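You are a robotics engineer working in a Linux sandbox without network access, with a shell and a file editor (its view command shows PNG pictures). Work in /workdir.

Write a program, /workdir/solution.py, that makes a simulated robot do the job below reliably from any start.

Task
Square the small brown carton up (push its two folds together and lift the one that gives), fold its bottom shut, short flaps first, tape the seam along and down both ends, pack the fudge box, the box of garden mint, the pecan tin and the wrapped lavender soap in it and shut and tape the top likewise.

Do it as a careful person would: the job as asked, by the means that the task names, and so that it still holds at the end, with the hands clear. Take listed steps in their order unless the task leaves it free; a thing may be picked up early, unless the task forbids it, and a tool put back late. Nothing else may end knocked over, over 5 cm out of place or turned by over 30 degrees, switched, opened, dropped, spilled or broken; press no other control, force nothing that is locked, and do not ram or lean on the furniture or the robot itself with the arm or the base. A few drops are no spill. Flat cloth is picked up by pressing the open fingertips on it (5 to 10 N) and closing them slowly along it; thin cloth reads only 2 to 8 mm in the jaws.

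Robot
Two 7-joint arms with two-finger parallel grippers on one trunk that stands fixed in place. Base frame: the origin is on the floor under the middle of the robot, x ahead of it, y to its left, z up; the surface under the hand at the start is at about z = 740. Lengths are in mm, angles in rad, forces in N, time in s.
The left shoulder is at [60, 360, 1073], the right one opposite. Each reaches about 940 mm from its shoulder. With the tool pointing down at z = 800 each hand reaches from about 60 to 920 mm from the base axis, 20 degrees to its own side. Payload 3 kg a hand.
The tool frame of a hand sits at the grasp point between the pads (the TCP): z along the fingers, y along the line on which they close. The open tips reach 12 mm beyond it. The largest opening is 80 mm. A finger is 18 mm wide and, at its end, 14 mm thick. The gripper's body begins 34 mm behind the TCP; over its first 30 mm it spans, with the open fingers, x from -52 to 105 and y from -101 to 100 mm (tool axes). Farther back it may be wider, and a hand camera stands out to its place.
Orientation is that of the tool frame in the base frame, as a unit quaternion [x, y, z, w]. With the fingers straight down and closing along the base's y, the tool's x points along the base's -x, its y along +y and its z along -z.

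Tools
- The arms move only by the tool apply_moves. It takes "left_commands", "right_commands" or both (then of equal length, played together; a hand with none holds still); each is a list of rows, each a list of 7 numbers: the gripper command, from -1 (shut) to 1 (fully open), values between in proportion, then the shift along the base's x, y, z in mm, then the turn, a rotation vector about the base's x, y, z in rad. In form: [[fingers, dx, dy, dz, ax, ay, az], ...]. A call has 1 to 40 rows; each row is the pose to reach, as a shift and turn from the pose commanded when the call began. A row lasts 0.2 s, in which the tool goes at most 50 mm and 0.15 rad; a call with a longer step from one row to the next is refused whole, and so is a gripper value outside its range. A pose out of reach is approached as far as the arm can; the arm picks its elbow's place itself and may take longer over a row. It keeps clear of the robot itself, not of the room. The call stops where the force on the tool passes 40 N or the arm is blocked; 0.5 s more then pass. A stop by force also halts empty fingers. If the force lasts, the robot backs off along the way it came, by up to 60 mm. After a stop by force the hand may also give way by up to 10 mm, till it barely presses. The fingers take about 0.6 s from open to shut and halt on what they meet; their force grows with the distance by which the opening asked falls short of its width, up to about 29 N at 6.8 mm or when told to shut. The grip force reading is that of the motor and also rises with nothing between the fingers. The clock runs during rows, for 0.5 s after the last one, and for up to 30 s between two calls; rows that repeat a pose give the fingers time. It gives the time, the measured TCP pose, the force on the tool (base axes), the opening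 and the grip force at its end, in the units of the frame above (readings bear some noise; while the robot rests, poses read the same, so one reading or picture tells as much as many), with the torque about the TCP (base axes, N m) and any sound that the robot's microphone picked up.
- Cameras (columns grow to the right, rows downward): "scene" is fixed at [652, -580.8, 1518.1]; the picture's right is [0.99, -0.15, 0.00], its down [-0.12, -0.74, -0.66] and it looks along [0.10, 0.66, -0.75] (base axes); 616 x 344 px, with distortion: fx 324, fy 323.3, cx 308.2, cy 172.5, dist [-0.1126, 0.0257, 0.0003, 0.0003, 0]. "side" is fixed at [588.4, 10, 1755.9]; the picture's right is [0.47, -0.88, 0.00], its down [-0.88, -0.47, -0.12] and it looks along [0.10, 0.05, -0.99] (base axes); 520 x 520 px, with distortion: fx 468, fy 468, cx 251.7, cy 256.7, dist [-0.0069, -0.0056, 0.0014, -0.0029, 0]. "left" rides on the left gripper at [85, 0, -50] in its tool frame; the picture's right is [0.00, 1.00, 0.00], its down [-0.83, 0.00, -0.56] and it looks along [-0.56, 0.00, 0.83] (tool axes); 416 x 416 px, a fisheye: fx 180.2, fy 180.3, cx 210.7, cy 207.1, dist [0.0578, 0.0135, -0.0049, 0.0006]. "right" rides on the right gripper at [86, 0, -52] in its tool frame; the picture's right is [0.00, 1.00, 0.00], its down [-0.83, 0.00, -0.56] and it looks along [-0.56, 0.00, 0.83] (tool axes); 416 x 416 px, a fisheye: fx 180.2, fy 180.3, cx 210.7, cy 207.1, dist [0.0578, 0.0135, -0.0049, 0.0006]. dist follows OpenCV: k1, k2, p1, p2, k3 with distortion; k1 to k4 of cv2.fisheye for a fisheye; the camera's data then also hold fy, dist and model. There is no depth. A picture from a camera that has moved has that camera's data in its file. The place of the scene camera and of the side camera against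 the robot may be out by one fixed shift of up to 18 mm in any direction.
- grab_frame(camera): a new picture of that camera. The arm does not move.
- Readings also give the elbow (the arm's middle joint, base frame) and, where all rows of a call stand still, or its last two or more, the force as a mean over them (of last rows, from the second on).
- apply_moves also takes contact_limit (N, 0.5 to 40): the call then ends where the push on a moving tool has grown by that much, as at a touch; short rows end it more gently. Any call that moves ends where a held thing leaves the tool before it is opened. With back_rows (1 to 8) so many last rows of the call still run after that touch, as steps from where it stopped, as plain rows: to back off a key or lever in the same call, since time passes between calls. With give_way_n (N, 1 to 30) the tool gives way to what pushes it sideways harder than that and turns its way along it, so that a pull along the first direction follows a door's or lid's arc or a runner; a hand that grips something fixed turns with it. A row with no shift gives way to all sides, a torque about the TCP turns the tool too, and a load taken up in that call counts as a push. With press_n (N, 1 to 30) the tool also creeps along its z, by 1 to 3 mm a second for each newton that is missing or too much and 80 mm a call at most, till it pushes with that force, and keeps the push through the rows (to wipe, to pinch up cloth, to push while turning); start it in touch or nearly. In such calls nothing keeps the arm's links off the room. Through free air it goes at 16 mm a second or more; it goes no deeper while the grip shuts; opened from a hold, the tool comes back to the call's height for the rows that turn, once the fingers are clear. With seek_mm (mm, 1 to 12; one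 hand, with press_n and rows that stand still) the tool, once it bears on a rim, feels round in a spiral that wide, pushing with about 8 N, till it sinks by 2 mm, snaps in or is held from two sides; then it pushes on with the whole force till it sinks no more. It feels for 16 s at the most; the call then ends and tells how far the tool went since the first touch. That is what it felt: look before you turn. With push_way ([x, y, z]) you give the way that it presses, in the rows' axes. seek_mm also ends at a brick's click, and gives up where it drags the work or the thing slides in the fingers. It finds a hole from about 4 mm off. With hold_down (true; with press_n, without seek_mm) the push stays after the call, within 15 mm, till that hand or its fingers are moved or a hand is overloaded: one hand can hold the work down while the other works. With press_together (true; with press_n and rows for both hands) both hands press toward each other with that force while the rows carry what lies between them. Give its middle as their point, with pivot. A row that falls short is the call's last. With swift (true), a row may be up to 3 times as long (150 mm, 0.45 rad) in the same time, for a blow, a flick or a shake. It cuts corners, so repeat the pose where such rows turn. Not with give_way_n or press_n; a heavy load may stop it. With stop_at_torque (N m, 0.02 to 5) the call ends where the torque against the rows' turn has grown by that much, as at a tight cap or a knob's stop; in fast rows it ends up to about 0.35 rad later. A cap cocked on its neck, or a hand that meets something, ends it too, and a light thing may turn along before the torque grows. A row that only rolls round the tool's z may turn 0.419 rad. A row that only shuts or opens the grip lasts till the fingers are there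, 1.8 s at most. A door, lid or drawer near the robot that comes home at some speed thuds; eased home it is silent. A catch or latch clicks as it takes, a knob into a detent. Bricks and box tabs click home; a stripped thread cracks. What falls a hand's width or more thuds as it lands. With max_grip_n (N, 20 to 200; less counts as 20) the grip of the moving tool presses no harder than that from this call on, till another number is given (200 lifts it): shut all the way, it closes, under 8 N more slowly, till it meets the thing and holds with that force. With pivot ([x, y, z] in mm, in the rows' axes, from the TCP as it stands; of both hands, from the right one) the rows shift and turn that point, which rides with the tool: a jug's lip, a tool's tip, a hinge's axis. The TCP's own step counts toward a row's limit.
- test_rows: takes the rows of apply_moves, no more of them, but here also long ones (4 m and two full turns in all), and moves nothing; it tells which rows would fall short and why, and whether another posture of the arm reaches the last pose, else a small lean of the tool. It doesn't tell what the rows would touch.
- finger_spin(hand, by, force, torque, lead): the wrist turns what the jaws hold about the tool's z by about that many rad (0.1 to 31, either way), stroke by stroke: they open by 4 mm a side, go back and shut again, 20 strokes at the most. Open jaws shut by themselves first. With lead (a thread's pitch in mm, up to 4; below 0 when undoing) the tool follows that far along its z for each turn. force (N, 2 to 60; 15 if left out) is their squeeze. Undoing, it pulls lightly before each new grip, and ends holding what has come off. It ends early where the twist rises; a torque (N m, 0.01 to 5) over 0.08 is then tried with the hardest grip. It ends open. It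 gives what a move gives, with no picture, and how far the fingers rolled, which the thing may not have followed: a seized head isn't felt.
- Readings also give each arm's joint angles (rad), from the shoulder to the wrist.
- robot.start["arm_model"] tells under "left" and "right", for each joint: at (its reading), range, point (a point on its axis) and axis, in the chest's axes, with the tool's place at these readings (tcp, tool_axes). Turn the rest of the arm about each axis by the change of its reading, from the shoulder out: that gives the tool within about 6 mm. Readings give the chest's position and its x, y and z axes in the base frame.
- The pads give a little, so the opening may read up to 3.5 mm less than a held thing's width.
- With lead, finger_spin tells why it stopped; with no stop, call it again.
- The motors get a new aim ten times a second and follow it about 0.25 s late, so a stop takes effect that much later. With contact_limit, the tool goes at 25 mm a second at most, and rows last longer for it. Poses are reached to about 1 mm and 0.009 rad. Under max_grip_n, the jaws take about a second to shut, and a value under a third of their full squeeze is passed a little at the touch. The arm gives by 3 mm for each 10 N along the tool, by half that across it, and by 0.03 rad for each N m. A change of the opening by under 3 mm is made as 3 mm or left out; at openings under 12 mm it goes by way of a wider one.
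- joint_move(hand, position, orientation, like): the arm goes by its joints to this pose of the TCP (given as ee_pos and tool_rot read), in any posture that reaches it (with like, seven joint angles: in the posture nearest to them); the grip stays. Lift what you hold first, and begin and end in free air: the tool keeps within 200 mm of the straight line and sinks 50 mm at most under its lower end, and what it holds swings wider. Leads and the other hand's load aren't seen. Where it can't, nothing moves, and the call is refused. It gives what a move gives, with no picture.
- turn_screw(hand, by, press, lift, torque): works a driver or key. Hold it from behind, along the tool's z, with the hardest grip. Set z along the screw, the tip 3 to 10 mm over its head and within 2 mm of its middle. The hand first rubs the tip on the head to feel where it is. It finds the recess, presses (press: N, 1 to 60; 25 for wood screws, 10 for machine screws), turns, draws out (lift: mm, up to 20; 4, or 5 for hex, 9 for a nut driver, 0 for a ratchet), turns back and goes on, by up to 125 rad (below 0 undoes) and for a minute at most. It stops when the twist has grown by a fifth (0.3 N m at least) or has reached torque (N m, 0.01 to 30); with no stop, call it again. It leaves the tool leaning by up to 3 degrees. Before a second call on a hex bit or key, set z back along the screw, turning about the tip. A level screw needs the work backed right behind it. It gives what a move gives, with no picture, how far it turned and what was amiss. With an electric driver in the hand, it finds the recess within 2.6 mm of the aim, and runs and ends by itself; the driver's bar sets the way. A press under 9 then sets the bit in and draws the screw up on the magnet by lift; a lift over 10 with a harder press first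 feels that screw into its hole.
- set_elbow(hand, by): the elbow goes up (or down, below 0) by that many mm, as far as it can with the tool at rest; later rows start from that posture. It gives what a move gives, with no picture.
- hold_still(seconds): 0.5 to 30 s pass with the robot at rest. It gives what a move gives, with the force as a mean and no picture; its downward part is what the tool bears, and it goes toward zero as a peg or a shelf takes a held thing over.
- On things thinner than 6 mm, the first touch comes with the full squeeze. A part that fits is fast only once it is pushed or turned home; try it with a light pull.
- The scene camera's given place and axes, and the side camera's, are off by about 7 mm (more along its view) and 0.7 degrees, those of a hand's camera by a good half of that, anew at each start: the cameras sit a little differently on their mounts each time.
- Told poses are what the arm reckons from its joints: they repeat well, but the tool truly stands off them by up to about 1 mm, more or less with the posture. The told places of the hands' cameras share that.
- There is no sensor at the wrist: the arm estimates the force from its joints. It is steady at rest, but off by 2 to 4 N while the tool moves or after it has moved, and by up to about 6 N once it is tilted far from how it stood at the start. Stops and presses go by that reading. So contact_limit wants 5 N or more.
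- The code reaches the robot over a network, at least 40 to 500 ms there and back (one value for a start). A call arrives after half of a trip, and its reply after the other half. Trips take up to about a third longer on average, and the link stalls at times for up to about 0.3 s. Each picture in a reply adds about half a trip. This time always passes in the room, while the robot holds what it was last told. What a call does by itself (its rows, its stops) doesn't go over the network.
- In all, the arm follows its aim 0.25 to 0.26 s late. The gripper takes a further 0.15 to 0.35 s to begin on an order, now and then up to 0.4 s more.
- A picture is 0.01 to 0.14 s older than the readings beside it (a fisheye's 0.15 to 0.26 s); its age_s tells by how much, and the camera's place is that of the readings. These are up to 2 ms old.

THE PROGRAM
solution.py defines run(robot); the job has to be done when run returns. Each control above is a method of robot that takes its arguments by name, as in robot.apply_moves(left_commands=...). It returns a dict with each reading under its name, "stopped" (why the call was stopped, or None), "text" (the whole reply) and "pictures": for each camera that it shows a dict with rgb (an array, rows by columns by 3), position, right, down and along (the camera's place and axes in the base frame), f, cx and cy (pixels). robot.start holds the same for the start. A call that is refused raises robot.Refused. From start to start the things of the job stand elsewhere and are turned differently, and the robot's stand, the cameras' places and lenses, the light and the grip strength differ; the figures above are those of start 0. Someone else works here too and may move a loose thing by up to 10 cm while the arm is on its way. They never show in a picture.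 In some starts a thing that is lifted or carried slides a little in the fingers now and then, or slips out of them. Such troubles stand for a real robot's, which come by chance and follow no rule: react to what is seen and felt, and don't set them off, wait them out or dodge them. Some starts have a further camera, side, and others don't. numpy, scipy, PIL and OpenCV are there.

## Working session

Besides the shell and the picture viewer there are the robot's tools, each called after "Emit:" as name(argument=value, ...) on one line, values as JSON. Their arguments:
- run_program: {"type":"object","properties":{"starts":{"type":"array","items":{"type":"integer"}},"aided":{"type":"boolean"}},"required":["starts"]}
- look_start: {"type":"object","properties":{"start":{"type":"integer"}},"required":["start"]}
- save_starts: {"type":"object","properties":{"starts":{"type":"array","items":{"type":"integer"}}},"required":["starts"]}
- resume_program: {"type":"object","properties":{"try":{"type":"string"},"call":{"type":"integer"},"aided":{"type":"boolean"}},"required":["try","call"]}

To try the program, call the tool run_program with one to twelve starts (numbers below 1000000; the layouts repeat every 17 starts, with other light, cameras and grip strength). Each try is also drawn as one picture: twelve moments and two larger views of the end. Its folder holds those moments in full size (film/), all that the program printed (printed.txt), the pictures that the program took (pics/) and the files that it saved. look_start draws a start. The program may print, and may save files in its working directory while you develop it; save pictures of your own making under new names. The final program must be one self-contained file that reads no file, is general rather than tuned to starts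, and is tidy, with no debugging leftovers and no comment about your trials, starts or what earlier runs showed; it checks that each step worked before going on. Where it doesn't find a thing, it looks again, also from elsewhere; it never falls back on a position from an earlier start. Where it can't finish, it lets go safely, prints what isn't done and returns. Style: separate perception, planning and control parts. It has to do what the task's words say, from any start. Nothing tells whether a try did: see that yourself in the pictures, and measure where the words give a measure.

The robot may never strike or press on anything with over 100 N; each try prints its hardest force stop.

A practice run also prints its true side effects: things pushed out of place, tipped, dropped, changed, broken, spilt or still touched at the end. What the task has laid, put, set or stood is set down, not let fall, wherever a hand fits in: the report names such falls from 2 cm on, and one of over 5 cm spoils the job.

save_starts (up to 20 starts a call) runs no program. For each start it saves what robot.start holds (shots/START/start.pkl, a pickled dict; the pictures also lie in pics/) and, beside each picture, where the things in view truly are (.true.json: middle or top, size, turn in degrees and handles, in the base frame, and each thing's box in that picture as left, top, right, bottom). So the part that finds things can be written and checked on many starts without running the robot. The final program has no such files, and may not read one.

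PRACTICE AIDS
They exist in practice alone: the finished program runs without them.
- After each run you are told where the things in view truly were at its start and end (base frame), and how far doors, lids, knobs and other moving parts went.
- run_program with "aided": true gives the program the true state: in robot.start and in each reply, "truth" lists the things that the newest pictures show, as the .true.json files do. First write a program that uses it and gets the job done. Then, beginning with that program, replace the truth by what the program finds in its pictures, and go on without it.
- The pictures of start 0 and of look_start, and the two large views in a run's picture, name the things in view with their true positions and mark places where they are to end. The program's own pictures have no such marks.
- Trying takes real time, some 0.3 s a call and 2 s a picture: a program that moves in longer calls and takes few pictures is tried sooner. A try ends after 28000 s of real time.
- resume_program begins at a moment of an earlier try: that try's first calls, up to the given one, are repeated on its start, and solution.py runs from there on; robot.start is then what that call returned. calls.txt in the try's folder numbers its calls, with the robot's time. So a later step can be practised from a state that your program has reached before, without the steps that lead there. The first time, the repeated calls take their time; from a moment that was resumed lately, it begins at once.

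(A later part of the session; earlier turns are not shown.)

```bash
cd /workdir; cat src/a_base.py src/b_models.py
```

```text
"""Makes up a flat carton, tapes its bottom, packs four things in it and tapes its top.

The parts, in order: geometry, the model of the carton, perception, planning, control, the job.
Lengths are in mm and angles in degrees, in the base frame unless a comment says otherwise.
"""
import math
from contextlib import contextmanager, suppress
from dataclasses import dataclass, replace
from functools import lru_cache, partial
from typing import NamedTuple

import cv2
import numpy as np
from scipy.spatial.transform import Rotation

HANDS = ('left', 'right')
SIDE = {'left': 1, 'right': -1}
TABLE = 740.0


class Trouble(Exception):
    """A step did not come out as it should."""


class OutOfReach(Trouble):
    """An arm could not follow its way."""


# ======================================================================================
# Geometry
# ======================================================================================

def vec(*values):
    return np.array(values, float)


X, Y, Z = np.eye(3)


def unit(v):
    return v / np.linalg.norm(v)


def cross(a, b):
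    return vec(a[1] * b[2] - a[2] * b[1], a[2] * b[0] - a[0] * b[2], a[0] * b[1] - a[1] * b[0])


def sin(angle):
    return math.sin(math.radians(angle))


def cos(angle):
    return math.cos(math.radians(angle))


def wrap(angle, period=360.0):
    return (angle + period / 2) % period - period / 2


def level(heading):
    """The level unit vector with this heading."""
    return vec(cos(heading), sin(heading), 0)


def heading_of(v):
    return math.degrees(math.atan2(v[1], v[0]))


def about(axis, angle):
    return Rotation.from_rotvec(unit(axis) * math.radians(angle)).as_matrix()


def at_height(p, z):
    return vec(p[0], p[1], z)


def grid_of(*axes):
    """Every combination of the values, one to a row."""
    return np.stack(np.meshgrid(*axes), -1).reshape(-1, len(axes)).astype(float)


def tool_axes(fingers, closing):
    """The tool's rotation from the way its fingers point and the line on which they close."""
    z = unit(fingers)
    y = unit(closing - z * (closing @ z))
    return np.column_stack([cross(y, z), y, z])


def downward(camera_way, lean=0.0):
    """A hand that points down, camera toward camera_way, wrist leaning to the camera's side."""
    fingers = -Z * cos(lean) - camera_way * sin(lean)
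    return tool_axes(fingers, cross(camera_way, Z))


DOWN = downward(-X)


class Pose(NamedTuple):
    """Where a hand is: its TCP, its rotation and the opening of its jaws."""
    p: np.ndarray
    R: np.ndarray
    grip: float

    def shifted(self, by):
        return self._replace(p=self.p + by)

    def at_height(self, z):
        return self._replace(p=at_height(self.p, z))

    def opened(self, grip):
        return self._replace(grip=grip)


# ======================================================================================
# Models of the things
# ======================================================================================

class Prism:
    """A convex outline drawn out along z, with points along its edges."""

    def __init__(self, outline, half_height, spacing):
        corners = np.column_stack([outline, np.zeros(len(outline))])
        sides = np.roll(corners, -1, 0) - corners
        outward = np.array([unit(np.cross(side, Z)) for side in sides])
        self.normals = np.vstack([outward, Z, -Z])
        self.offsets = np.r_[(outward * corners).sum(1), half_height, half_height]
        samples = []
        for k, (corner, side) in enumerate(zip(corners, sides)):
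            low, high = corner - Z * half_height, corner + Z * half_height
            for start, run, other in ((high, side, Z), (low, side, -Z),
                                      (low, high - low, outward[k - 1])):
                count = round(np.linalg.norm(run) / spacing)
                samples += [(start + run * (i + 0.5) / count, unit(run), outward[k], other)
                            for i in range(count)]
        self.points, self.tangents, self.faces_a, self.faces_b = np.array(samples).swapaxes(0, 1)


@lru_cache(None)
def cuboid(length, width, height, spacing):
    corners = np.array([(1, -1), (1, 1), (-1, 1), (-1, -1)]) * (length / 2, width / 2)
    return Prism(corners, height / 2, spacing)


@lru_cache(None)
def cylinder(diameter, height):
    corners = [level(angle)[:2] * diameter / 2 for angle in range(0, 360, 15)]
    return Prism(corners, height / 2, diameter / 8)


class Block(NamedTuple):
    """A prism in its place."""
    shape: Prism
    centre: np.ndarray
    axes: np.ndarray

    def entry(self, eye, rays):
        """How far along each ray, as a share of it, the block is met."""
        normals = self.shape.normals @ self.axes.T
        room = self.shape.offsets - normals @ (eye - self.centre)
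        rate = rays @ normals.T
        share = room / np.where(np.abs(rate) < 1e-9, 1e-9, rate)
        near = np.where(rate <= -1e-9, share, 0).max(1)
        far = np.where(rate > -1e-9, share, np.inf).min(1)
        return np.where(near < far, near, np.inf)


@dataclass(frozen=True)
class Thing:
    """Something that rests on the table, with the heading of its long axis."""
    x: float
    y: float
    heading: float

    @property
    def u(self):
        return level(self.heading)

    @property
    def v(self):
        return level(self.heading + 90)

    def point(self, u, v, z):
        return vec(self.x, self.y, z) + self.u * u + self.v * v

    def beyond(self, points, length, width):
        """How far the points lie outside a rectangle about the thing, seen from above."""
        offsets = points - self.point(0, 0, 0)
        return np.maximum(np.abs(offsets @ self.u) - length / 2, np.abs(offsets @ self.v) - width / 2)

    def moved(self, x, y, heading):
        return replace(self, x=x, y=y, heading=heading)

    def facing(self, heading, period=180):
        """The same thing, told from the end that is nearer to this heading."""
        return replace(self, heading=heading + wrap(self.heading - heading, period))


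def place_of(thing):
    return vec(thing.x, thing.y, thing.heading)


def distance(a, b):
    return math.hypot(a.x - b.x, a.y - b.y)


def is_at(thing, goal):
    x, y, heading = place_of(thing) - place_of(goal)
    return abs(x) < 20 and abs(y) < 25 and abs(wrap(heading)) < 8


CARD = 3.5
LENGTH, WIDTH, FLAP = 210.0, 150.0, 75.0
LONG_HEIGHT, SHORT_HEIGHT = 101.0, 94.0
FLAT_LENGTH, FLAT_WIDTH = LENGTH + WIDTH, LONG_HEIGHT + 2 * FLAP
SLOT = 3.5
FAR_END, NEAR_END, LEFT_SIDE, RIGHT_SIDE = range(4)
SHORT_FLAPS, LONG_FLAPS = (FAR_END, NEAR_END), (LEFT_SIDE, RIGHT_SIDE)
LYING, ON_FLAPS, ON_END, UPRIGHT = 'lying', 'on its flaps', 'on its end', 'upright'


@dataclass(frozen=True)
class Carton(Thing):
    """The carton: a tube of four walls with a flap at either end of each.

    corner is the angle between its walls. flaps are the angles, positive inward, of the flaps
    that are up, at +u, -u, +v and -v; on its end, of those that point toward -u.
    """
    stance: str = LYING
    corner: float = 2.0
    flaps: tuple = (0.0, 0.0, 0.0, 0.0)
    other_flaps: tuple = (0.0, 0.0, 0.0, 0.0)
    colour = 'card'

    @property
    def centre(self):
        height = {LYING: CARD + WIDTH / 2 * sin(self.corner), ON_FLAPS: LONG_HEIGHT / 2 + FLAP,
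                  ON_END: LENGTH / 2 + CARD, UPRIGHT: (LONG_HEIGHT + CARD) / 2}[self.stance]
        return vec(self.x, self.y, TABLE + height)

    @property
    def top(self):
        """The middle of the upper face when the flaps are shut."""
        return self.centre + Z * (LONG_HEIGHT + CARD) / 2

    def facing(self, heading):
        if abs(wrap(self.heading - heading)) <= 90:
            return self
        a, b, c, d = self.flaps
        e, f, g, h = self.other_flaps
        return replace(super().facing(heading), flaps=(b, a, d, c), other_flaps=(f, e, h, g))

    def with_flaps(self, which, angle):
        return replace(self, flaps=tuple(angle if k in which else old
                                         for k, old in enumerate(self.flaps)))

    def walls(self):
        """For each wall its middle, its outward normal, the tube's axis, its length and height."""
        along, across, axis = {LYING: (self.u, Z, -self.v), ON_END: (Z, self.v, -self.u)}.get(
            self.stance, (self.u, self.v, Z))
        slant = along * cos(self.corner) + across * sin(self.corner)
        normal = along * sin(self.corner) - across * cos(self.corner)
        centre = self.centre
        short = [(centre + s * (along * LENGTH + normal * CARD) / 2, s * normal, axis,
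                  WIDTH, SHORT_HEIGHT) for s in (1, -1)]
        long = [(centre + s * (slant * WIDTH + across * CARD) / 2, s * across, axis,
                 LENGTH, LONG_HEIGHT) for s in (1, -1)]
        return short + long

    def hinge(self, flap):
        """The middle of an upper flap's hinge, and the way inward from it."""
        middle, normal, axis, _, height = self.walls()[flap]
        return middle + axis * height / 2, -normal

    def blocks(self):
        """The four walls, the four upper flaps and the four others."""
        walls = self.walls()
        blocks = []
        for middle, normal, axis, length, height in walls:
            axes = np.column_stack([cross(axis, normal), axis, normal])
            blocks.append(Block(cuboid(length, height, CARD, 10), middle, axes))
        for end, angles in ((1, self.flaps), (-1, self.other_flaps)):
            for (middle, normal, axis, length, height), angle in zip(walls, angles):
                out = end * axis * cos(angle) - normal * sin(angle)
                side = cross(axis, normal)
                blocks.append(Block(cuboid(length - 2 * SLOT, FLAP, CARD, 10),
                                    middle + (end * axis * height + out * FLAP) / 2,
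                                    np.column_stack([side, out, cross(side, out)])))
        return blocks


class Kind(NamedTuple):
    """One of the things to pack: its looks, how well a picture has to agree with it, its size."""
    name: str
    colour: str
    agreement: float
    length: float
    width: float
    height: float


FUDGE = Kind('fudge box', 'white', 0.62, 78, 50, 32)
MINT = Kind('box of garden mint', 'green', 0.45, 72, 48, 40)
TIN = Kind('pecan tin', 'red', 0.38, 55, 55, 38)
SOAP = Kind('wrapped lavender soap', 'purple', 0.45, 71, 48, 22)
KINDS = (FUDGE, MINT, TIN, SOAP)
TRAY_SIDE, TRAY_FLOOR = 212.0, TABLE + 4


@dataclass(frozen=True)
class Item(Thing):
    kind: Kind = FUDGE
    foot: float = TRAY_FLOOR

    @property
    def colour(self):
        return self.kind.colour

    def blocks(self):
        *_, length, width, height = self.kind
        shape = cylinder(length, height) if length == width else cuboid(length, width, height, 6)
        return [Block(shape, self.point(0, 0, self.foot + height / 2), about(Z, self.heading))]


def tray_under(items):
    """The tray, which looks like the table, from the things that stand in rows on it."""
    x, y, _ = np.mean([place_of(item) for item in items], 0)
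    return Thing(x, y, next(item.heading for item in items if item.kind is not TIN))


@dataclass(frozen=True)
class Gun(Thing):
    """The tape gun with its nose toward +u. It lies on its plate, unless it fell on its back."""
    on_back: bool = False

    @property
    def colour(self):
        return 'blue or orange' if self.on_back else 'blue'

    @property
    def axes(self):
        fallen = about(Y, -20) @ about(X, -90) if self.on_back else np.eye(3)
        return about(Z, self.heading) @ fallen

    def part(self, *place):
        """Where a point is that is given in the gun's own axes."""
        return self.point(0, 0, TABLE + (49 if self.on_back else 29)) + self.axes @ place

    def blocks(self):
        """The handle, and the roll or, where it faces up, the roll's blue core."""
        roll, z = (cylinder(107, 50), 0) if self.on_back else (cylinder(75, 2), 24)
        return [Block(roll, self.part(37.5, 9, z), self.axes),
                Block(cuboid(134, 20, 30, 8), self.part(-87, -17.5, 0), self.axes)]
```

```bash
cd /workdir; cat src/c_perception.py
```

```text
# ======================================================================================
# Perception
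# ======================================================================================

FINGERS_IN_PICTURE = np.array([(0, 416), (0, 300), (70, 290), (115, 240), (160, 245), (160, 322),
                               (262, 322), (262, 245), (305, 240), (350, 290), (416, 300),
                               (416, 416)], np.int32)
HUES = {'card': (49.5, 75, 0.12, 0.75), 'table': (15, 49.5, 0.1, 0.8), 'red': (-35, 14, 0.5, 9),
        'green': (92, 175, 0.15, 9), 'purple': (-95, -35, 0.15, 9), 'blue': (-160, -100, 0.18, 9),
        'orange': (35, 72, 0.75, 9)}
LABELLED = ('red', 'green', 'purple')


def ramp(value, middle, width):
    return np.clip((value - middle) / width + 0.5, 0, 1)


def closed(image, size):
    return cv2.morphologyEx(image, cv2.MORPH_CLOSE, np.ones((size, size)))


def hulls(mask):
    """The convex hull of each cluster of marked pixels."""
    clusters, _ = cv2.findContours(closed(mask.astype(np.uint8), 31), cv2.RETR_EXTERNAL,
                                   cv2.CHAIN_APPROX_SIMPLE)
    filled = np.zeros(mask.shape, np.float32)
    for cluster in clusters:
        cv2.fillConvexPoly(filled, cv2.convexHull(cluster), 1)
    return filled


def sample(image, pixels):
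    """The image's values at these pixels, which may come in any shape."""
    flat = pixels.reshape(-1, 2).astype(np.float32)
    padded = np.resize(flat, (len(flat) // 1024 + 1, 1024, 2))
    values = cv2.remap(image, padded, None, cv2.INTER_LINEAR, borderMode=cv2.BORDER_REPLICATE)
    return values.reshape(-1, *image.shape[2:])[:len(flat)].reshape(
        pixels.shape[:-1] + image.shape[2:])


class Camera:
    """What is learnt about a hand's camera: its colour cast and how it sits on its mount."""

    def __init__(self, picture):
        palm = np.median(picture['rgb'][350:380, 150:270].reshape(-1, 3), 0)
        self.balance = (palm.mean() / palm).astype(np.float32)
        self.mount = np.zeros(6)


class View:
    """A picture of a hand's camera."""

    def __init__(self, picture, camera):
        self.picture, self.camera = picture, camera
        self.rgb = cv2.GaussianBlur(picture['rgb'].astype(np.float32), (0, 0), 0.7) * camera.balance
        red, green, blue = np.log(cv2.GaussianBlur(self.rgb, (0, 0), 0.7) + 3).transpose(2, 0, 1)
        self.hue = np.degrees(np.arctan2(green - blue, red - green))
        self.saturation = np.hypot(green - blue, red - green)
        self.free = np.zeros(self.hue.shape, np.float32)
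        cv2.circle(self.free, (round(picture['cx']), round(picture['cy'])), 198, 1, -1)
        cv2.fillPoly(self.free, [FINGERS_IN_PICTURE], 0)
        self.brightness = green - np.median(green[self.free > 0])
        self.told_axes = np.column_stack([picture['right'], picture['down'], picture['along']])
        self._likeness = {}

    @property
    def eye(self):
        return self.picture['position'] + self.told_axes @ self.camera.mount[:3]

    def project(self, points):
        turn = cv2.Rodrigues(np.radians(self.camera.mount[3:]))[0]
        x, y, z = np.moveaxis((points - self.eye) @ (self.told_axes @ turn), -1, 0)
        r = np.hypot(x, y) + 1e-9
        angle = np.arctan2(r, z)
        scale = angle * np.polyval([*self.picture['dist'][::-1], 1], angle * angle) / r
        return np.stack([self.picture['cx'] + self.picture['f'] * x * scale,
                         self.picture['cy'] + self.picture['fy'] * y * scale], -1)

    def like(self, colour):
        """How much each pixel looks like a thing of this colour, from 0 to 1."""
        if colour not in self._likeness:
            if colour == 'white':
                likeness = self._whitish()
            else:
                likeness = np.max([self._tinted(each) for each in colour.split(' or ')], 0)
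            if colour in LABELLED:
                label = self._whitish() * hulls(likeness > 0.5)
                likeness = closed(np.maximum(likeness, label), 7)
            self._likeness[colour] = likeness
        return self._likeness[colour]

    def _whitish(self):
        """White, or in a shadow at least paler and brighter than what is around it."""
        saturation, brightness = (cv2.GaussianBlur(image, (0, 0), 18)
                                  for image in (self.saturation, self.brightness))
        return (ramp(np.maximum(0.17, 0.7 * saturation), self.saturation, 0.06)
                * ramp(self.brightness, np.minimum(0, brightness), 0.3))

    def _tinted(self, colour):
        low, high, pale, deep = HUES[colour]
        return (ramp(self.hue, low, 8) * ramp(-self.hue, -high, 8)
                * ramp(self.saturation, pale, 0.08) * ramp(-self.saturation, -deep, 0.1))


class Edges:
    """The points on a model's edges that a view shows, and which of them are on its outline."""

    def __init__(self, view, blocks, cover=(), only=None):
        self.view = view
        eye = view.eye
        parts = []
        for k, (shape, centre, axes) in enumerate(blocks):
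            if only is None or k in only:
                rays = shape.points - axes.T @ (eye - centre)
                rim = (rays * shape.faces_a).sum(1) * (rays * shape.faces_b).sum(1) < 0
                out = np.cross(shape.tangents[rim], rays[rim])
                out *= np.sign((out * (shape.faces_a + shape.faces_b)[rim]).sum(1))[:, None]
                parts.append((np.full(rim.sum(), k), shape.points[rim], out @ axes.T))
        self.block, self.local, out = map(np.concatenate, zip(*parts))
        out /= np.linalg.norm(out, axis=1)[:, None] + 1e-9
        points = self.placed(blocks)
        depth = np.linalg.norm(points - eye, axis=1)

        def gap(rays, among):
            return (np.min([block.entry(eye, rays) for block in among], 0) - 1) * depth
        behind = gap(points + 2.5 * out - eye, blocks)
        shown = ((gap(points - eye, [*blocks, *cover]) > -1) & (behind > 8)
                 & (sample(view.free, view.project(points)) > 0.9))
        self.block, self.local = self.block[shown], self.local[shown]
        self.points, self.out = points[shown], out[shown]
        self.outline = np.isinf(np.minimum(behind, gap(points + 6 * out - eye, blocks)))[shown]
        self.pixels = view.project(self.points)
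        normals = view.project(self.points + self.out) - self.pixels
        self.normals = normals / np.linalg.norm(normals, axis=1)[:, None]

    def placed(self, blocks):
        centres = np.array([block.centre for block in blocks])[self.block]
        axes = np.array([block.axes for block in blocks])[self.block]
        return centres + np.einsum('nij,nj->ni', axes, self.local)

    def across(self, image, offsets):
        """The image along the normal of each edge point, so many pixels outward from it."""
        pixels = self.pixels[:, None] + self.normals[:, None] * np.asarray(offsets)[:, None]
        along = self.normals[:, None, ::-1] * (1.3, -1.3)
        return sum(sample(image, pixels + along * k) for k in (-1, 0, 1)) / 3

    def strength(self, colour, offsets):
        """How clearly the picture has the expected edge at these offsets."""
        inside, outside = (self.across(self.view.rgb, offsets + d) for d in (-0.8, 0.8))
        step = np.linalg.norm(inside - outside, axis=2)
        brightness = self.across(self.view.rgb, [-2, 0, 2]).mean((1, 2))
        like = self.view.like(colour)
        gate = self.across(like, offsets - 2.2) * np.where(
            self.outline[:, None], 1 - self.across(like, offsets + 2.2), 0.7)
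        return step / (brightness[:, None] + 30) * (gate + 0.15)

    def support(self):
        """For each point, whether the picture has an edge of card there: below 0 if it hasn't."""
        strength = self.strength('card', np.arange(-1.5, 1.6, 0.75)).max(1)
        return np.minimum(strength / 0.15, 1) - 0.4

    def match(self, colour, reach):
        """Finds the edges in the picture, within reach pixels, and weighs them."""
        offsets = np.arange(-reach - 0.5, reach + 0.6, 0.25)
        strength = self.strength(colour, offsets)
        best = (strength * np.exp(-0.5 * (offsets / reach) ** 2)).argmax(1)
        rows = np.arange(len(best))
        inside, outside = (self.across(self.view.rgb, offsets + d) for d in (-0.8, 0.8))
        step = np.linalg.norm(inside - outside, axis=2)
        best = np.where(np.abs(offsets - offsets[best, None]) <= 1, step, 0).argmax(1)
        self.found = self.pixels + self.normals * offsets[best, None]
        self.weights = np.sqrt(np.clip(strength[rows, best] / 0.12, 0, 1))

    def misses(self, blocks):
        pixels = self.view.project(self.placed(blocks))
        return ((pixels - self.found) * self.normals).sum(1) * self.weights


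def agreement(views, thing, cover=()):
    """How well the thing's outline parts its colour from the rest: near 1 if it is there."""
    contrasts = []
    for view in views:
        edges = Edges(view, thing.blocks(), cover)
        inside, outside = edges.across(view.like(thing.colour), [-2.5, 2.5]).T
        contrasts += list((inside - outside)[edges.outline])
    return np.sum(contrasts) / max(len(contrasts), 20)


def search(views, thing, span, step, turns, cover=()):
    """The place on a grid about the thing where its outline fits the pictures best."""
    xs, ys = (np.arange(-(half // step), half // step + 1) * step for half in span)
    shifts = grid_of(xs, ys, [0])[:, None]
    likes = [(cv2.GaussianBlur(view.like(thing.colour), (0, 0), 1.0) - 0.3) * view.free
             for view in views]
    best, best_score = thing, -np.inf
    for turn in turns:
        turned = replace(thing, heading=thing.heading + turn)
        scores = np.zeros(len(shifts))
        for view, like in zip(views, likes):
            edges = Edges(view, turned.blocks(), cover)
            chosen = np.flatnonzero(edges.outline)
            if len(chosen) >= 8:
                chosen = chosen[np.linspace(0, len(chosen) - 1, 40).astype(int)]
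                for side in (-1, 1):
                    points = edges.points[chosen] + edges.out[chosen] * side * (1 + 0.6 * step)
                    scores -= side * sample(like, view.project(points + shifts)).mean(1)
        if scores.max() > best_score:
            dx, dy, _ = shifts[scores.argmax(), 0]
            best, best_score = turned.moved(thing.x + dx, thing.y + dy, turned.heading), scores.max()
    return best


def refine(views, colour, build, spreads, cover=(), reaches=(5, 3, 2, 1.5)):
    """Fits the changes that build takes, each about as large as its spread, to the edges."""
    changes = np.zeros(len(spreads))
    for reach in reaches:
        edges = [Edges(view, build(changes).blocks(), cover) for view in views]
        edges = [each for each in edges if len(each.points)]
        for each in edges:
            each.match(colour, reach)

        def misses(trial):
            blocks = build(trial).blocks()
            return np.concatenate([each.misses(blocks) for each in edges] + [np.zeros(0)])
        base = misses(changes)
        slopes = np.column_stack([(misses(changes + nudge) - base) * 100
                                  for nudge in np.diag(spreads / 100)])
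        step = np.zeros(len(spreads))
        for _ in range(8):
            weighted = slopes.T / (1 + ((base + slopes @ step) * 3 / reach) ** 2)
            step = -np.linalg.solve(weighted @ slopes + np.eye(len(step)),
                                    weighted @ base + changes / spreads)
        changes = changes + step * spreads
    return build(changes)


def refine_place(views, thing, cover=()):
    def build(changes):
        return thing.moved(*place_of(thing) + changes)
    return refine(views, thing.colour, build, vec(20, 20, 10), cover)


def calibrate(views, carton):
    """Learns how the cameras sit on their mounts from several views of the flat carton."""
    cameras = list({id(view.camera): view.camera for view in views}.values())

    def build(changes):
        for camera, mount in zip(cameras, changes[3:].reshape(-1, 6)):
            camera.mount = mount
        return carton.moved(*place_of(carton) + changes[:3])
    spreads = np.r_[20, 20, 10, np.tile([3, 3, 3, 0.3, 0.3, 0.3], len(cameras))]
    return refine(views, carton.colour, build, spreads, reaches=(8, 6, 4, 3, 2, 1.5))


def find_flat_carton(views):
    """The flat carton, with +u toward the fold that lifts, which is the farther from the slots."""
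    carton = search(views, Carton(700, -100, -90), (200, 350), 16, range(-90, 90, 6))
    carton = refine_place(views, search(views, carton, (16, 16), 4, range(-6, 7, 2)))
    if agreement(views, carton) < 0.5:
        return None

    def slot_darkness(carton):
        along = np.arange(-12, 13)
        points = np.array([[carton.point(WIDTH - (LENGTH + WIDTH) / 2 + u, side * v, TABLE + 9)
                            for side in (1, -1) for v in range(60, 120, 4)] for u in along])
        profiles = [sample(view.brightness, view.project(points)).mean(1) for view in views]
        return sum(np.median(profile) - profile.min() for profile in profiles)
    return max(carton, replace(carton, heading=wrap(carton.heading + 180)), key=slot_darkness)


MAP_X, MAP_Y, MAP_STEP = 380.0, -700.0, 4.0


class Table:
    """Where the table's front edge is, and how far each place on it is from other things."""

    def __init__(self, views, carton, tray):
        xs, ys = MAP_X + MAP_STEP * np.arange(200), MAP_Y + MAP_STEP * np.arange(300)
        grid = np.stack(np.meshgrid(xs, ys, [TABLE], indexing='ij'), -1)[:, :, 0]
        steps, bare = [], 0
        for view in views:
            pixels = view.project(grid)
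            free = sample(view.free, pixels)
            colours = np.log(sample(view.rgb, pixels) + 10)
            steps.append(np.linalg.norm(colours[2:] - colours[:-2], axis=2) * free[1:-1])
            bare = np.maximum(bare, sample(view.like('table'), pixels) * free)
        middle = (ys > -500) & (ys < 300)
        self.edge = xs[1 + np.percentile(sum(steps)[:80, middle], 40, axis=1).argmax()]
        taken = ((bare < 0.3) & (carton.beyond(grid, FLAT_LENGTH, FLAT_WIDTH) > 10)
                 & (grid[..., 0] > self.edge + 12)) | (tray.beyond(grid, TRAY_SIDE, TRAY_SIDE) < 0)
        taken = cv2.morphologyEx(taken.astype(np.uint8), cv2.MORPH_OPEN, np.ones((4, 4), np.uint8))
        self.distances = cv2.distanceTransform(1 - taken, cv2.DIST_L2, 5) * MAP_STEP

    def room(self, points):
        """The distance of each point from the nearest other thing, seen from above."""
        return sample(self.distances, (points[..., 1::-1] - (MAP_Y, MAP_X)) / MAP_STEP)


def find_item(kind, views, near, span, cover=(), foot=TRAY_FLOOR):
    """The item near this place, or None. In the shade of a cover it need not show as well."""
    turns = [0] if kind is TIN else range(-90, 90, 15)
    item = search(views, Item(near[0], near[1], 0, kind, foot), span, 6, turns, cover)
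    item = refine_place(views, search(views, item, (6, 6), 3, (-8, -4, 0, 4, 8), cover), cover)
    return item if agreement(views, item, cover) > kind.agreement * (0.6 if cover else 1) else None


def find_gun(views, near, span):
    """The tape gun near this place, or None."""
    for on_back, wanted in ((False, 0.62), (True, 0.42)):
        gun = search(views, Gun(near[0], near[1], 0, on_back), span, 10, range(-180, 180, 10))
        gun = refine_place(views, search(views, gun, (12, 12), 3, range(-9, 10, 3)))
        if agreement(views, gun) > wanted:
            return gun
    return None


def scan_flap(views, carton, flap):
    """The carton with this flap at the angle that the pictures bear out best."""
    def support(angle):
        blocks = carton.with_flaps([flap], angle).blocks()
        return (sum(Edges(view, blocks, only=[4 + flap]).support().sum() for view in views)
                - ((angle - carton.flaps[flap]) / 60) ** 2)
    return carton.with_flaps([flap], max(range(-100, 101, 4), key=support))


def with_corner(carton, corner):
    """The lying carton opened to another angle, with the same wall resting where it did."""
    x, y, _ = carton.point(WIDTH / 2 * (cos(corner) - cos(carton.corner)), 0, 0)
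    return replace(carton, x=x, y=y, corner=corner)


def fit_carton(views, guess, loose):
    """The carton close to the guess, with the angles of the flaps that may stand anyhow."""
    carton = search(views, guess, (20, 20), 5, range(-9, 10, 3))
    if carton.stance == LYING:
        carton = max((with_corner(carton, corner) for corner in (carton.corner, *range(2, 120, 6))),
                     key=partial(agreement, views))
    carton = refine_place(views, carton)
    for flap in loose:
        carton = scan_flap(views, carton, flap)

    def build(changes):
        return replace(carton.moved(*place_of(carton) + changes[:3]),
                       corner=carton.corner + changes[3], flaps=tuple(carton.flaps + changes[4:8]),
                       other_flaps=tuple(carton.other_flaps + changes[8:]))
    spreads = np.r_[10, 10, 5, 3, [5 if flap in loose else 1 for flap in range(4)], [1] * 4]
    return refine(views, 'card', build, spreads, reaches=(4, 3, 2, 1.5))


def find_carton(views, guesses, loose):
    """The carton at or near one of the guesses, the likeliest of them first; or None."""
    def merit(carton):
        edges = [Edges(view, carton.blocks()) for view in views]
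        inner = sum(each.support()[~each.outline].sum() for each in edges)
        return agreement(views, carton) + inner / 500
    stances = {guess.stance: guess for guess in reversed(guesses)}
    fits = [max((fit_carton(views, guess, loose) for guess in stances.values()), key=merit)]
    if agreement(views, fits[0]) > 0.66:
        return fits[0]
    if guesses[0].stance == LYING:
        guesses = [replace(guesses[0], corner=corner) for corner in (2, 22, 40, 60, 86)]
    elif guesses[0].corner < 80:
        guesses = [*guesses, replace(guesses[0], corner=86)]
    rough = [search(views, guess, (156, 156), 12, range(-50, 51, 10)) for guess in guesses]
    rough = [search(views, each, (12, 12), 4, (-4, 0, 4)) for each in rough]
    rough.sort(key=partial(agreement, views), reverse=True)
    fits += [fit_carton(views, guess, loose) for guess in rough[:3]]
    best = max(fits, key=merit)
    return best if agreement(views, best) > 0.55 else None


def tape_shares(views, carton):
    """On what share of the seam and of its run down each end the pictures show tape."""
    top, u = carton.top, carton.u
    seam = [top + u * along for along in range(-95, 96, 10)]
    ends = [[top + side * u * (LENGTH / 2 + CARD) - Z * down for down in range(12, 41, 4)]
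            for side in (1, -1)]
    shares = []
    for points, normal in zip((seam, *ends), (Z, u, -u)):
        points = np.array(points)[:, None] + carton.v * vec(-8, 8, -48, 48)[:, None]
        taped = np.zeros(len(points), bool)
        for view in views:
            if unit(view.eye - points.mean((0, 1))) @ normal > 0.15:
                red, _, blue = np.moveaxis(np.log(sample(view.rgb, view.project(points)) + 3), -1, 0)
                warmth = red - blue
                taped |= warmth[:, :2].min(1) - warmth[:, 2:].mean(1) > 0.15
        shares.append(taped.mean())
    return shares
```

```bash
cd /workdir; cat src/d_planning.py
```

```text
# ======================================================================================
# Planning: places for the carton
# ======================================================================================

ACROSS, ALONG = -90.0, -20.0
FLAT_OUTLINE = cuboid(FLAT_LENGTH, FLAT_WIDTH, 1, 25).points[:, :2]
SQUARING_ROOM = np.array([(-212, -40), (-212, -10), (-212, 10), (-212, 40), (205, 0), (220, 0)])


def shortfall(value, wanted):
    return np.maximum(wanted - value, 0) ** 2


def crowding(table, places, points, wanted):
    """How far these points of a thing fall short of the wanted room, at each x, y and heading."""
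    x, y, heading = np.moveaxis(np.asarray(places, float)[..., None], -2, 0)
    c, s = np.cos(np.radians(heading)), np.sin(np.radians(heading))
    u, v = points.T
    room = table.room(np.stack([x + u * c - v * s, y + u * s + v * c], -1))
    return shortfall(room, wanted).sum(-1)


def squaring_place(table, carton, slack):
    """A place where the flat carton can be squared: its own, if that is within slack of the best."""
    best = vec(max(table.edge + 95, 650), -130, ACROSS - 4)
    grid = grid_of(range(-30, 31, 15), range(-100, 101, 10), range(-20, 21, 4))
    places = np.vstack([place_of(carton), best + grid])
    costs = ((((places - best) / (25, 60, 9)) ** 2).sum(1)
             + crowding(table, places, FLAT_OUTLINE, 15) / 100
             + crowding(table, places, SQUARING_ROOM, 15) / 30)
    costs[places[:, 0] < table.edge + 75] += 100
    costs[0] -= slack
    return carton.moved(*places[costs.argmin()])


def sliding_way(table, carton, goal):
    """Places along a way on which the flat carton passes the other things."""
    start, end = place_of(carton), place_of(goal)
    end[2] = start[2] + wrap(end[2] - start[2])
    middle = (start + end) / 2
    turns = vec(-0.5, 0, 0.5) * (end[2] - start[2])
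    vias = middle + grid_of(range(-40, 41, 20), range(-120, 121, 20), turns)
    vias = vias[vias[:, 0] >= min(start[0], end[0], table.edge + 80) - 1]
    ways = np.concatenate([np.linspace(start, vias, 8, False), np.linspace(vias, end, 9)])
    costs = crowding(table, ways, FLAT_OUTLINE, 15).sum(0) + ((vias - middle) ** 2).sum(1) / 10
    return ways[:, costs.argmin()]


def working_place(table, carton, heading, room):
    """A place near the table's front edge, in the left hand's reach, with this much room around it."""
    best = vec(max(table.edge + 125, 620), -110, heading)
    places = best + grid_of((0, -15, -30, -40), range(-110, 90, 5), [0])
    stretch = np.linalg.norm(places[:, :2] - shoulder('left')[:2], axis=1)
    costs = (crowding(table, places, np.zeros((1, 2)), room) + 3 * shortfall(814 - stretch, 0)
             + ((places - best) ** 2 / (3, 20, 1)).sum(1))
    return carton.moved(*places[costs.argmin()])


def packing_place(table, carton, items):
    """A place that the left hand reaches and that leaves it room to take the things."""
    def cost(place):
        goal = carton.moved(*place)
        total = ((place - best) ** 2 / (20, 20, 10)).sum()
        for packing in PACKINGS:
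            total += shortfall(clearance(goal, packing.grip(items[packing.kind], goal)), 30)
            total += shortfall(spare_reach('left', packing.release(goal).at_height(900)), 35)
        return total
    best = vec(max(table.edge + 115, 620), -100, ACROSS - 15)
    places = best + grid_of((0, -20, -40), range(-100, 21, 10), (0, 8, 16, 24))
    return carton.moved(*min(places, key=cost))


# ======================================================================================
# Planning: poses of the hands
# ======================================================================================

CAMERA_IN_HAND = vec(85, 0, -50)
FINGERTIP = vec(9, 14, 12)
HAND_BODY = np.array([(x, y, z) for z in (-34, -115) for x, y in (
    *((x, y) for x in (-20, 20) for y in (-101, -60, 60, 101)),
    *((x, y) for x in (-52, 65, 110) for y in (-30, 30)))])
WRIST, WRIST_OFFSET, ARM = 210.0, 88.0, 715.0


def shoulder(hand):
    return vec(60, 360 * SIDE[hand], 1073)


def spare_reach(hand, pose):
    x, y, z = pose.R.T @ (pose.p - shoulder(hand))
    return ARM - math.hypot(math.hypot(x, y) - WRIST_OFFSET, z - WRIST)


def clearance(carton, pose):
    """How far the hand's body stays from the open carton with its long flaps spread."""
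    return carton.beyond(pose.p + HAND_BODY @ pose.R.T, LENGTH + 2 * CARD, WIDTH + 2 * FLAP).min()


def within_reach(hand, pose):
    toward = unit(at_height(shoulder(hand) - pose.p, 0))
    return pose.shifted(toward * max(0, 30 - spare_reach(hand, pose)))


def looking(hand, target, side, away, height):
    """A hand whose camera looks at the target from this heading, so far away and so high."""
    eye = target + level(side) * away + Z * height
    for lean in np.linspace(max(0.0, math.degrees(math.atan2(away, height)) - 16), -10, 6):
        R = downward(level(side), lean)
        pose = Pose(eye - R @ CAMERA_IN_HAND, R, 80)
        if spare_reach(hand, pose) > 30:
            break
    return within_reach(hand, pose)


SURVEY_SHIFTS = (vec(0, 0, 0), vec(70, -60, -30), vec(-90, 60, 0))


def surveying(hand, shift):
    return Pose(vec(620, 170 if hand == 'left' else -300, 1170) + shift, DOWN, 80)


def parked(hand):
    return Pose(vec(560, 240 if hand == 'left' else -360, 1130), DOWN, 80)


def calibration_poses(carton):
    return [[within_reach(hand, Pose(vec(carton.x - 15, carton.y + 175 * SIDE[hand], z),
                                     about(Z, -SIDE[hand] * twist) @ DOWN, 80)) for hand in HANDS]
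            for z, twist in ((1000, 90), (900, 160), (900, 20))]


def watching_poses(carton, side=110):
    return [looking(hand, carton.centre, SIDE[hand] * side, 240, 280) for hand in HANDS]


def tape_watching_poses(carton):
    """One camera on the near end and the seam, the other on the far end and the seam."""
    return [looking('left', carton.top - carton.u * 80, carton.heading + 130, 170, 200),
            looking('right', carton.top + carton.u * 90, carton.heading - 50, 170, 170)]


def touching(point, normal, R, grip=0.0):
    """The pose in which the fingertips meet a surface with this normal at this point."""
    corner = -np.clip(R.T @ normal * 8, -1, 1) * (FINGERTIP + Y * grip / 2)
    return Pose(point - R @ at_height(corner, FINGERTIP[2]), R, grip)


def carried(pose, start, end):
    """The pose that rides with a thing from one of its places to another."""
    turn = about(Z, end.heading - start.heading)
    return pose._replace(p=vec(end.x, end.y, 0) + turn @ (pose.p - vec(start.x, start.y, 0)),
                         R=turn @ pose.R)


def carrying(pose, start, *stations):
    """The way of a hand that takes a thing from its place through others."""
    way = []
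    for a, b in zip((start, *stations), stations):
        count = 1 + int(max(abs(b.heading - a.heading) / 3.5, distance(a, b) / 15))
        way += [carried(pose, start, start.moved(*place))
                for place in np.linspace(place_of(a), place_of(b), count + 1)[1:]]
    return way


def squaring_slide(carton, goal):
    """Stations that end with a pull to the left, in which the table's drag squares the open tube."""
    return [goal.moved(goal.x, min(carton.y, goal.y - 80), goal.heading), goal]


def dragging(carton, way):
    """Two fingertips that press on the flat carton and take it along the way."""
    left = 90 - (way[-1, 2] - way[0, 2]) / 2
    for nearer in range(0, 81, 20):
        middle = vec(carton.x - nearer, carton.y, TABLE + 2 * CARD - 5.5)
        poses = [touching(middle + out * (90 - nearer / 4), Z, downward(out, 12 + nearer / 8))
                 for out in (level(left), -level(left))]
        if min(map(spare_reach, HANDS, poses)) > 15:
            break
    return [[carried(pose, carton, carton.moved(*place)) for pose in poses] for place in way]


def flattening(carton, poses, first):
    """The way on which fingertips that rest on the half open tube press it flat."""
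    radii = [min(WIDTH, (pose.p - carton.centre) @ carton.u + FLAT_LENGTH / 2) for pose in poses]
    return [[pose.shifted((Z * sin(corner) + carton.u * (cos(corner) - 1)) * radius)
             for pose, radius in zip(poses, radii)] for corner in np.arange(2, first + 2, 2)[::-1]]


class Squaring:
    """The poses for squaring: the left hand pushes one fold, the right one lifts the other."""

    def __init__(self, carton):
        self.u = carton.u
        self.start = carton.point((LENGTH + WIDTH * cos(carton.corner)) / 2, 0, TABLE + CARD)
        x, y, _ = self.end(88) - self.u * (LENGTH / 2 + WIDTH * cos(88))
        self.squared = replace(carton, x=x, y=y, corner=88)

    def end(self, corner):
        """The point under the lifted fold, which moves toward the left hand as the tube gets square."""
        return self.start - self.u * np.interp(corner, (55, 88), (0, 60))

    def _fingertip(self, point, way, lean):
        R = downward(way, -lean)
        return Pose(point - R @ (FINGERTIP * (1, 0, 1)), R, 0)

    def pushing(self, corner, squeeze):
        lean = float(np.clip(corner - 18, 0, 52))
        height = 1.5 + 18 * sin(lean) + min(lean / 6, 3)
        fold = self.end(corner) - self.u * (LENGTH + WIDTH * cos(corner))
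        inward = squeeze - CARD * sin(corner) + max(0, height - 5) * cos(corner) / sin(corner)
        return self._fingertip(fold + self.u * inward + Z * (height - CARD), self.u, lean)

    def lifting(self, corner, squeeze):
        fold = self.end(corner) + Z * WIDTH * sin(corner)
        return self._fingertip(fold + self.u * (CARD * sin(corner) - squeeze) - Z * 7.2, -self.u, -4)

    def both(self, corner, squeeze):
        return self.pushing(corner, squeeze), self.lifting(corner, squeeze)

    def clawing(self, corner, along=0.0, up=0.0):
        """The open hand over the lifted fold: one pad behind it, the other fingertip on top."""
        R = tool_axes(-Z * cos(15) - self.u * sin(15), -self.u)
        fold = (self.end(corner) + Z * (WIDTH * sin(corner) + CARD + up)
                + self.u * (CARD * sin(corner) + along))
        return Pose(fold - self.u * 70 / cos(15) - R @ vec(0, 35, FINGERTIP[2]), R, 70)

    def overbending(self, corner, up):
        along = WIDTH * (cos(corner) - cos(88)) - 4
        if corner > 90:
            along -= 18 * cos(corner) / sin(corner)
        return self.clawing(corner, along, up)


def standing_up(carton):
    """The right hand takes the lying tube by its upper near flap and stands it on its far flaps."""
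    away = carton.v
    hinge = carton.centre + (Z * (WIDTH * sin(carton.corner) + CARD) - away * LONG_HEIGHT) / 2
    hinge += carton.u * WIDTH / 2 * cos(carton.corner)
    pinch = Pose(hinge - away * 53, about(Z, -8) @ tool_axes(away, -Z), 0)
    pivot = carton.point(0, FLAT_WIDTH / 2, TABLE)
    way = []
    for angle in range(5, 91, 5):
        turn = about(carton.u, -angle)
        back = (FLAT_WIDTH + WIDTH + CARD) / 2 * min(1, angle / 45)
        way.append(Pose(pivot - away * back + turn @ (pinch.p - pivot), turn @ pinch.R, 0))
    return pinch, way


def flap_plane(carton, flap, angle):
    """A flap's hinge, the way out along the flap at this angle, and its outer face's normal."""
    hinge, inward = carton.hinge(flap)
    return hinge, Z * cos(angle) + inward * sin(angle), Z * sin(angle) - inward * cos(angle)


def pinching(carton, flap, angle, camera_way, out=55):
    hinge, along, _ = flap_plane(carton, flap, angle)
    return Pose(hinge + along * out, tool_axes(-along, cross(camera_way, along)), 0)


def on_short_flaps(carton, angle, gap=0.0, out=None):
    """Both hands, shut, on the outer faces of the short flaps, turned so as to pass each other."""
    poses = []
    for flap in (NEAR_END, FAR_END):
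        hinge, along, normal = flap_plane(carton, flap, angle)
        inward = carton.hinge(flap)[1]
        side = cross(Z, inward)
        R = about(side, -15) @ downward(side * sin(50) - inward * cos(50))
        reach = out or np.interp(angle, (0, 50, 90, 135), (62, 55, 38, 36))
        poses.append(touching(hinge + along * reach + normal * (CARD / 2 + gap) - side * 14,
                              normal, R))
    return poses


def on_long_flaps(carton, angle, gap=0.0):
    """Both hands, half open, on the outer faces of the long flaps."""
    poses = []
    for flap in LONG_FLAPS:
        hinge, along, normal = flap_plane(carton, flap, angle)
        R = downward(-carton.hinge(flap)[1], 25)
        point = hinge + along * np.interp(angle, (0, 50, 90), (60, 56, 40)) + normal * (CARD / 2 + gap)
        corner = vec(-np.clip((65 - angle) / 7, -1, 1), 0, 1) * FINGERTIP
        poses.append(Pose(point - R @ corner, R, 50))
    return poses


def inside_long_flaps(carton, angle, gap=0.0):
    """Both hands, half open, on the inner faces of the long flaps."""
    poses = []
    for flap in LONG_FLAPS:
        hinge, along, normal = flap_plane(carton, flap, angle)
        point = hinge + along * np.interp(-angle, (0, 60, 110), (56, 52, 48)) - normal * (CARD / 2 + gap)
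        poses.append(touching(point, -normal, downward(-carton.hinge(flap)[1], 8), 50))
    return poses


def holding_shut(carton):
    """The open left hand across the near end of the seam, a fingertip on each long flap."""
    return touching(carton.top - carton.u * 70, Z, downward(-carton.u, 40)).opened(80)


def steadying(carton):
    """The left hand on the left long flap, clear of the tape gun's way."""
    return touching(carton.top + carton.v * 58, Z, downward(carton.v, 30)).opened(40)


class Rolling:
    """Both hands squeeze the long walls and roll the carton a quarter turn away from the robot."""

    def __init__(self, carton):
        self.v, self.start = carton.v, carton.centre
        u = carton.u
        if carton.stance == ON_FLAPS:
            self.camera, self.leans, self.lift = unit(Z - u), (10, 0), 45
            self.hold = self.camera * 9 - u * 35
            self.after = replace(carton.moved(*carton.point(15, 0, 0)[:2], carton.heading),
                                 stance=ON_END, flaps=carton.other_flaps, other_flaps=(90,) * 4)
        else:
            self.camera, self.leans, self.lift = -u, (0, 10), 25
            self.hold = Z * 45 - u * 44
            self.after = replace(carton.moved(*carton.point(-15, 0, 0)[:2], carton.heading),
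                                 stance=UPRIGHT)

    def hands(self, centre, angle, gap):
        turn = about(self.v, angle)
        lean, camera = np.interp(angle, (0, 90), self.leans), turn @ self.camera
        poses = []
        for side in (self.v, -self.v):
            fingers = -side * cos(lean) - camera * sin(lean)
            R = tool_axes(fingers, cross(fingers, camera))
            point = centre + turn @ self.hold + side * (WIDTH / 2 + CARD + gap)
            poses.append(Pose(point - R @ (FINGERTIP * (1, 0, 1)), R, 60))
        return poses

    def way(self, gap):
        high = self.start + Z * self.lift
        over = at_height(self.after.centre, high[2])
        return [self.hands(high + (over - high) * angle / 90, angle, gap) for angle in range(0, 91, 5)]


GUN_GRIP, GUN_ROLLER = vec(-32, -17.5, -2), vec(143, -48.5, 0)
GUN_HANDLE = 22.0
GUN_NOSE = ((-29, 10), (-25, 12))


def gun_axes(heading, pitch):
    """The gun stood up in its working plane, its nose pitched down."""
    return about(Z, heading) @ about(Y, pitch) @ about(X, 90)


def gun_close_looks(carton, gun):
    target = gun.part(0, 0, 0)
    height = 220 if carton.beyond(target, LENGTH, WIDTH) > 150 else 300
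    return [looking('right', target, gun.facing(60).heading + side, 50, height)
            for side in (180, 140)]


def reaching(point):
    """The right hand's shut fingertips at a point, leaning as much as it takes to get there."""
    inward = unit(at_height(shoulder('right') - point, 0))
    poses = [touching(point, Z, downward(inward, lean)) for lean in range(10, 46, 7)]
    return next((pose for pose in poses if spare_reach('right', pose) > 25), poses[-1])


def gun_toppling(gun):
    """A push at the roll of a gun that is on its back, which lays it on its plate."""
    return [reaching(gun.point(30, across, TABLE + 85)) for across in (80, -30)]


def gun_turning_place(carton, home):
    x, y, _ = carton.point(0, 0, 0) + unit(home.point(0, 0, 0) - carton.point(0, 0, 0)) * 320
    return home.moved(x, y, home.heading)


def gun_pulling(gun, goal):
    """Fingertips that press on the roll's core and pull the lying gun to the goal."""
    core = gun.part(37.5, 9, 29 - 5)
    return [reaching(core), reaching(goal.point(0, 0, core[2]))]


def gun_sliding(gun, turning_place, home):
    """A grip on the handle, and the way that turns the lying gun where it can and slides it home."""
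    gun = gun.facing(20, 360)
    grip = Pose(gun.part(-45, *GUN_GRIP[1:]), about(Z, gun.heading + 180 * (gun.heading < -80)) @ DOWN, 0)
    turn = [replace(turning_place, heading=gun.heading), turning_place]
    return [grip, *carrying(grip, gun, *(turn if abs(gun.heading - home.heading) > 30 else []), home)]


def gun_raising(gun):
    """From the grip on the lying gun, the way that stands it up while its nose slides on the table."""
    whole = Rotation.from_matrix(gun_axes(0, 50)).as_rotvec()
    grip = gun.point(*GUN_GRIP[:2], 0)
    for pull in range(0, 161, 20):
        way = []
        for share in np.linspace(0, 1, 21):
            axes = (about(Z, gun.heading + wrap(ALONG - gun.heading) * min(1, share * 1.5))
                    @ Rotation.from_rotvec(whole * share).as_matrix())
            up = axes[2]
            lowest = min((GUN_ROLLER + Z * z - GUN_GRIP) @ up - radius * math.hypot(up[0], up[1])
                         for z, radius in GUN_NOSE)
            height = TABLE - lowest + max(0, share - 0.65) * 160
            way.append(Pose(at_height(grip - X * pull * min(1, share * 1.5), height), axes @ DOWN, 0))
        if min(spare_reach('right', pose) for pose in way[4:]) > 25:
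            break
    return way


def taping(carton, along, up, pitch):
    """The right hand with the gun's roller in the plane of the seam, from the middle of the top."""
    axes = gun_axes(carton.heading, pitch)
    roller = carton.top + carton.u * along + Z * up
    return Pose(roller + axes @ (GUN_GRIP - GUN_ROLLER), axes @ DOWN, 0)


def taping_way(carton, *stations):
    """The poses from one station of the roller to the next, each as along, up and pitch."""
    return [taping(carton, *station) for start, end in zip(stations, stations[1:])
            for station in np.linspace(start, end, 2 + int(abs(end[2] - start[2]) / 8))[1:]]


class Packing(NamedTuple):
    """How an item is held and where it goes. The palm only fits in the middle of the carton, so the
    things lie in two stacks side by side, and the hand leans to keep its camera over the wall."""
    kind: Kind
    lengthwise: bool
    lean: float
    off_middle: float
    across: float
    release_height: float
    foot: float

    @property
    def span(self):
        return self.kind.length if self.lengthwise else self.kind.width

    def grip(self, item, carton):
        """The handiest pose in which the left hand can take the item beside the carton."""
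        outward = heading_of(item.point(0, 0, 0) - shoulder('left'))
        if self.kind is TIN:
            ways = [level(outward + 15)]
        else:
            ways = [item.v, -item.v] if self.lengthwise else [item.u, -item.u]

        def pose(way, extra_lean):
            p = item.point(0, 0, item.foot + self.kind.height + 2) + way * self.off_middle
            return Pose(p, downward(way, -self.lean - extra_lean), min(80, self.span + 22))

        def cost(choice):
            way, extra_lean = choice
            return (abs(wrap(heading_of(way) - outward - 80)) + 20 * extra_lean
                    + shortfall(spare_reach('left', pose(*choice)), 25)
                    + shortfall(clearance(carton, pose(*choice)), 20))
        return pose(*min(((way, extra_lean) for way in ways for extra_lean in (0, 5, 10)), key=cost))

    def close_looks(self, carton, item):
        grip = self.grip(item, carton).opened(80)
        return [within_reach('left', grip.shifted(Z * height - grip.R[:, 0] * 40))
                for height in (190, 135)]

    def release(self, carton):
        return Pose(carton.point(0, self.across, self.release_height),
                    downward(carton.v, -self.lean), 0)

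    def way_in(self, carton):
        """Down past the rim nearer to the middle, and only then out toward the wall."""
        release = self.release(carton)
        inner = release.shifted(-carton.v * 10 * np.sign(self.across - self.off_middle))
        past_rim = carton.top[2] + self.kind.height - 4
        return [inner.at_height(900), inner.at_height(past_rim), release.at_height(past_rim - 8),
                release]

    def packed(self, carton):
        x, y, _ = carton.point(0, self.across - self.off_middle, 0)
        return Item(x, y, carton.heading + (0 if self.lengthwise else 90), self.kind, self.foot)


PACKINGS = (Packing(FUDGE, False, 12, 27, -6, 790, 747), Packing(MINT, True, 24, 0, 40, 789, 747),
            Packing(TIN, False, 18, 0, 40, 827, 787), Packing(SOAP, False, 10, 25, -8, 800, 779))
```

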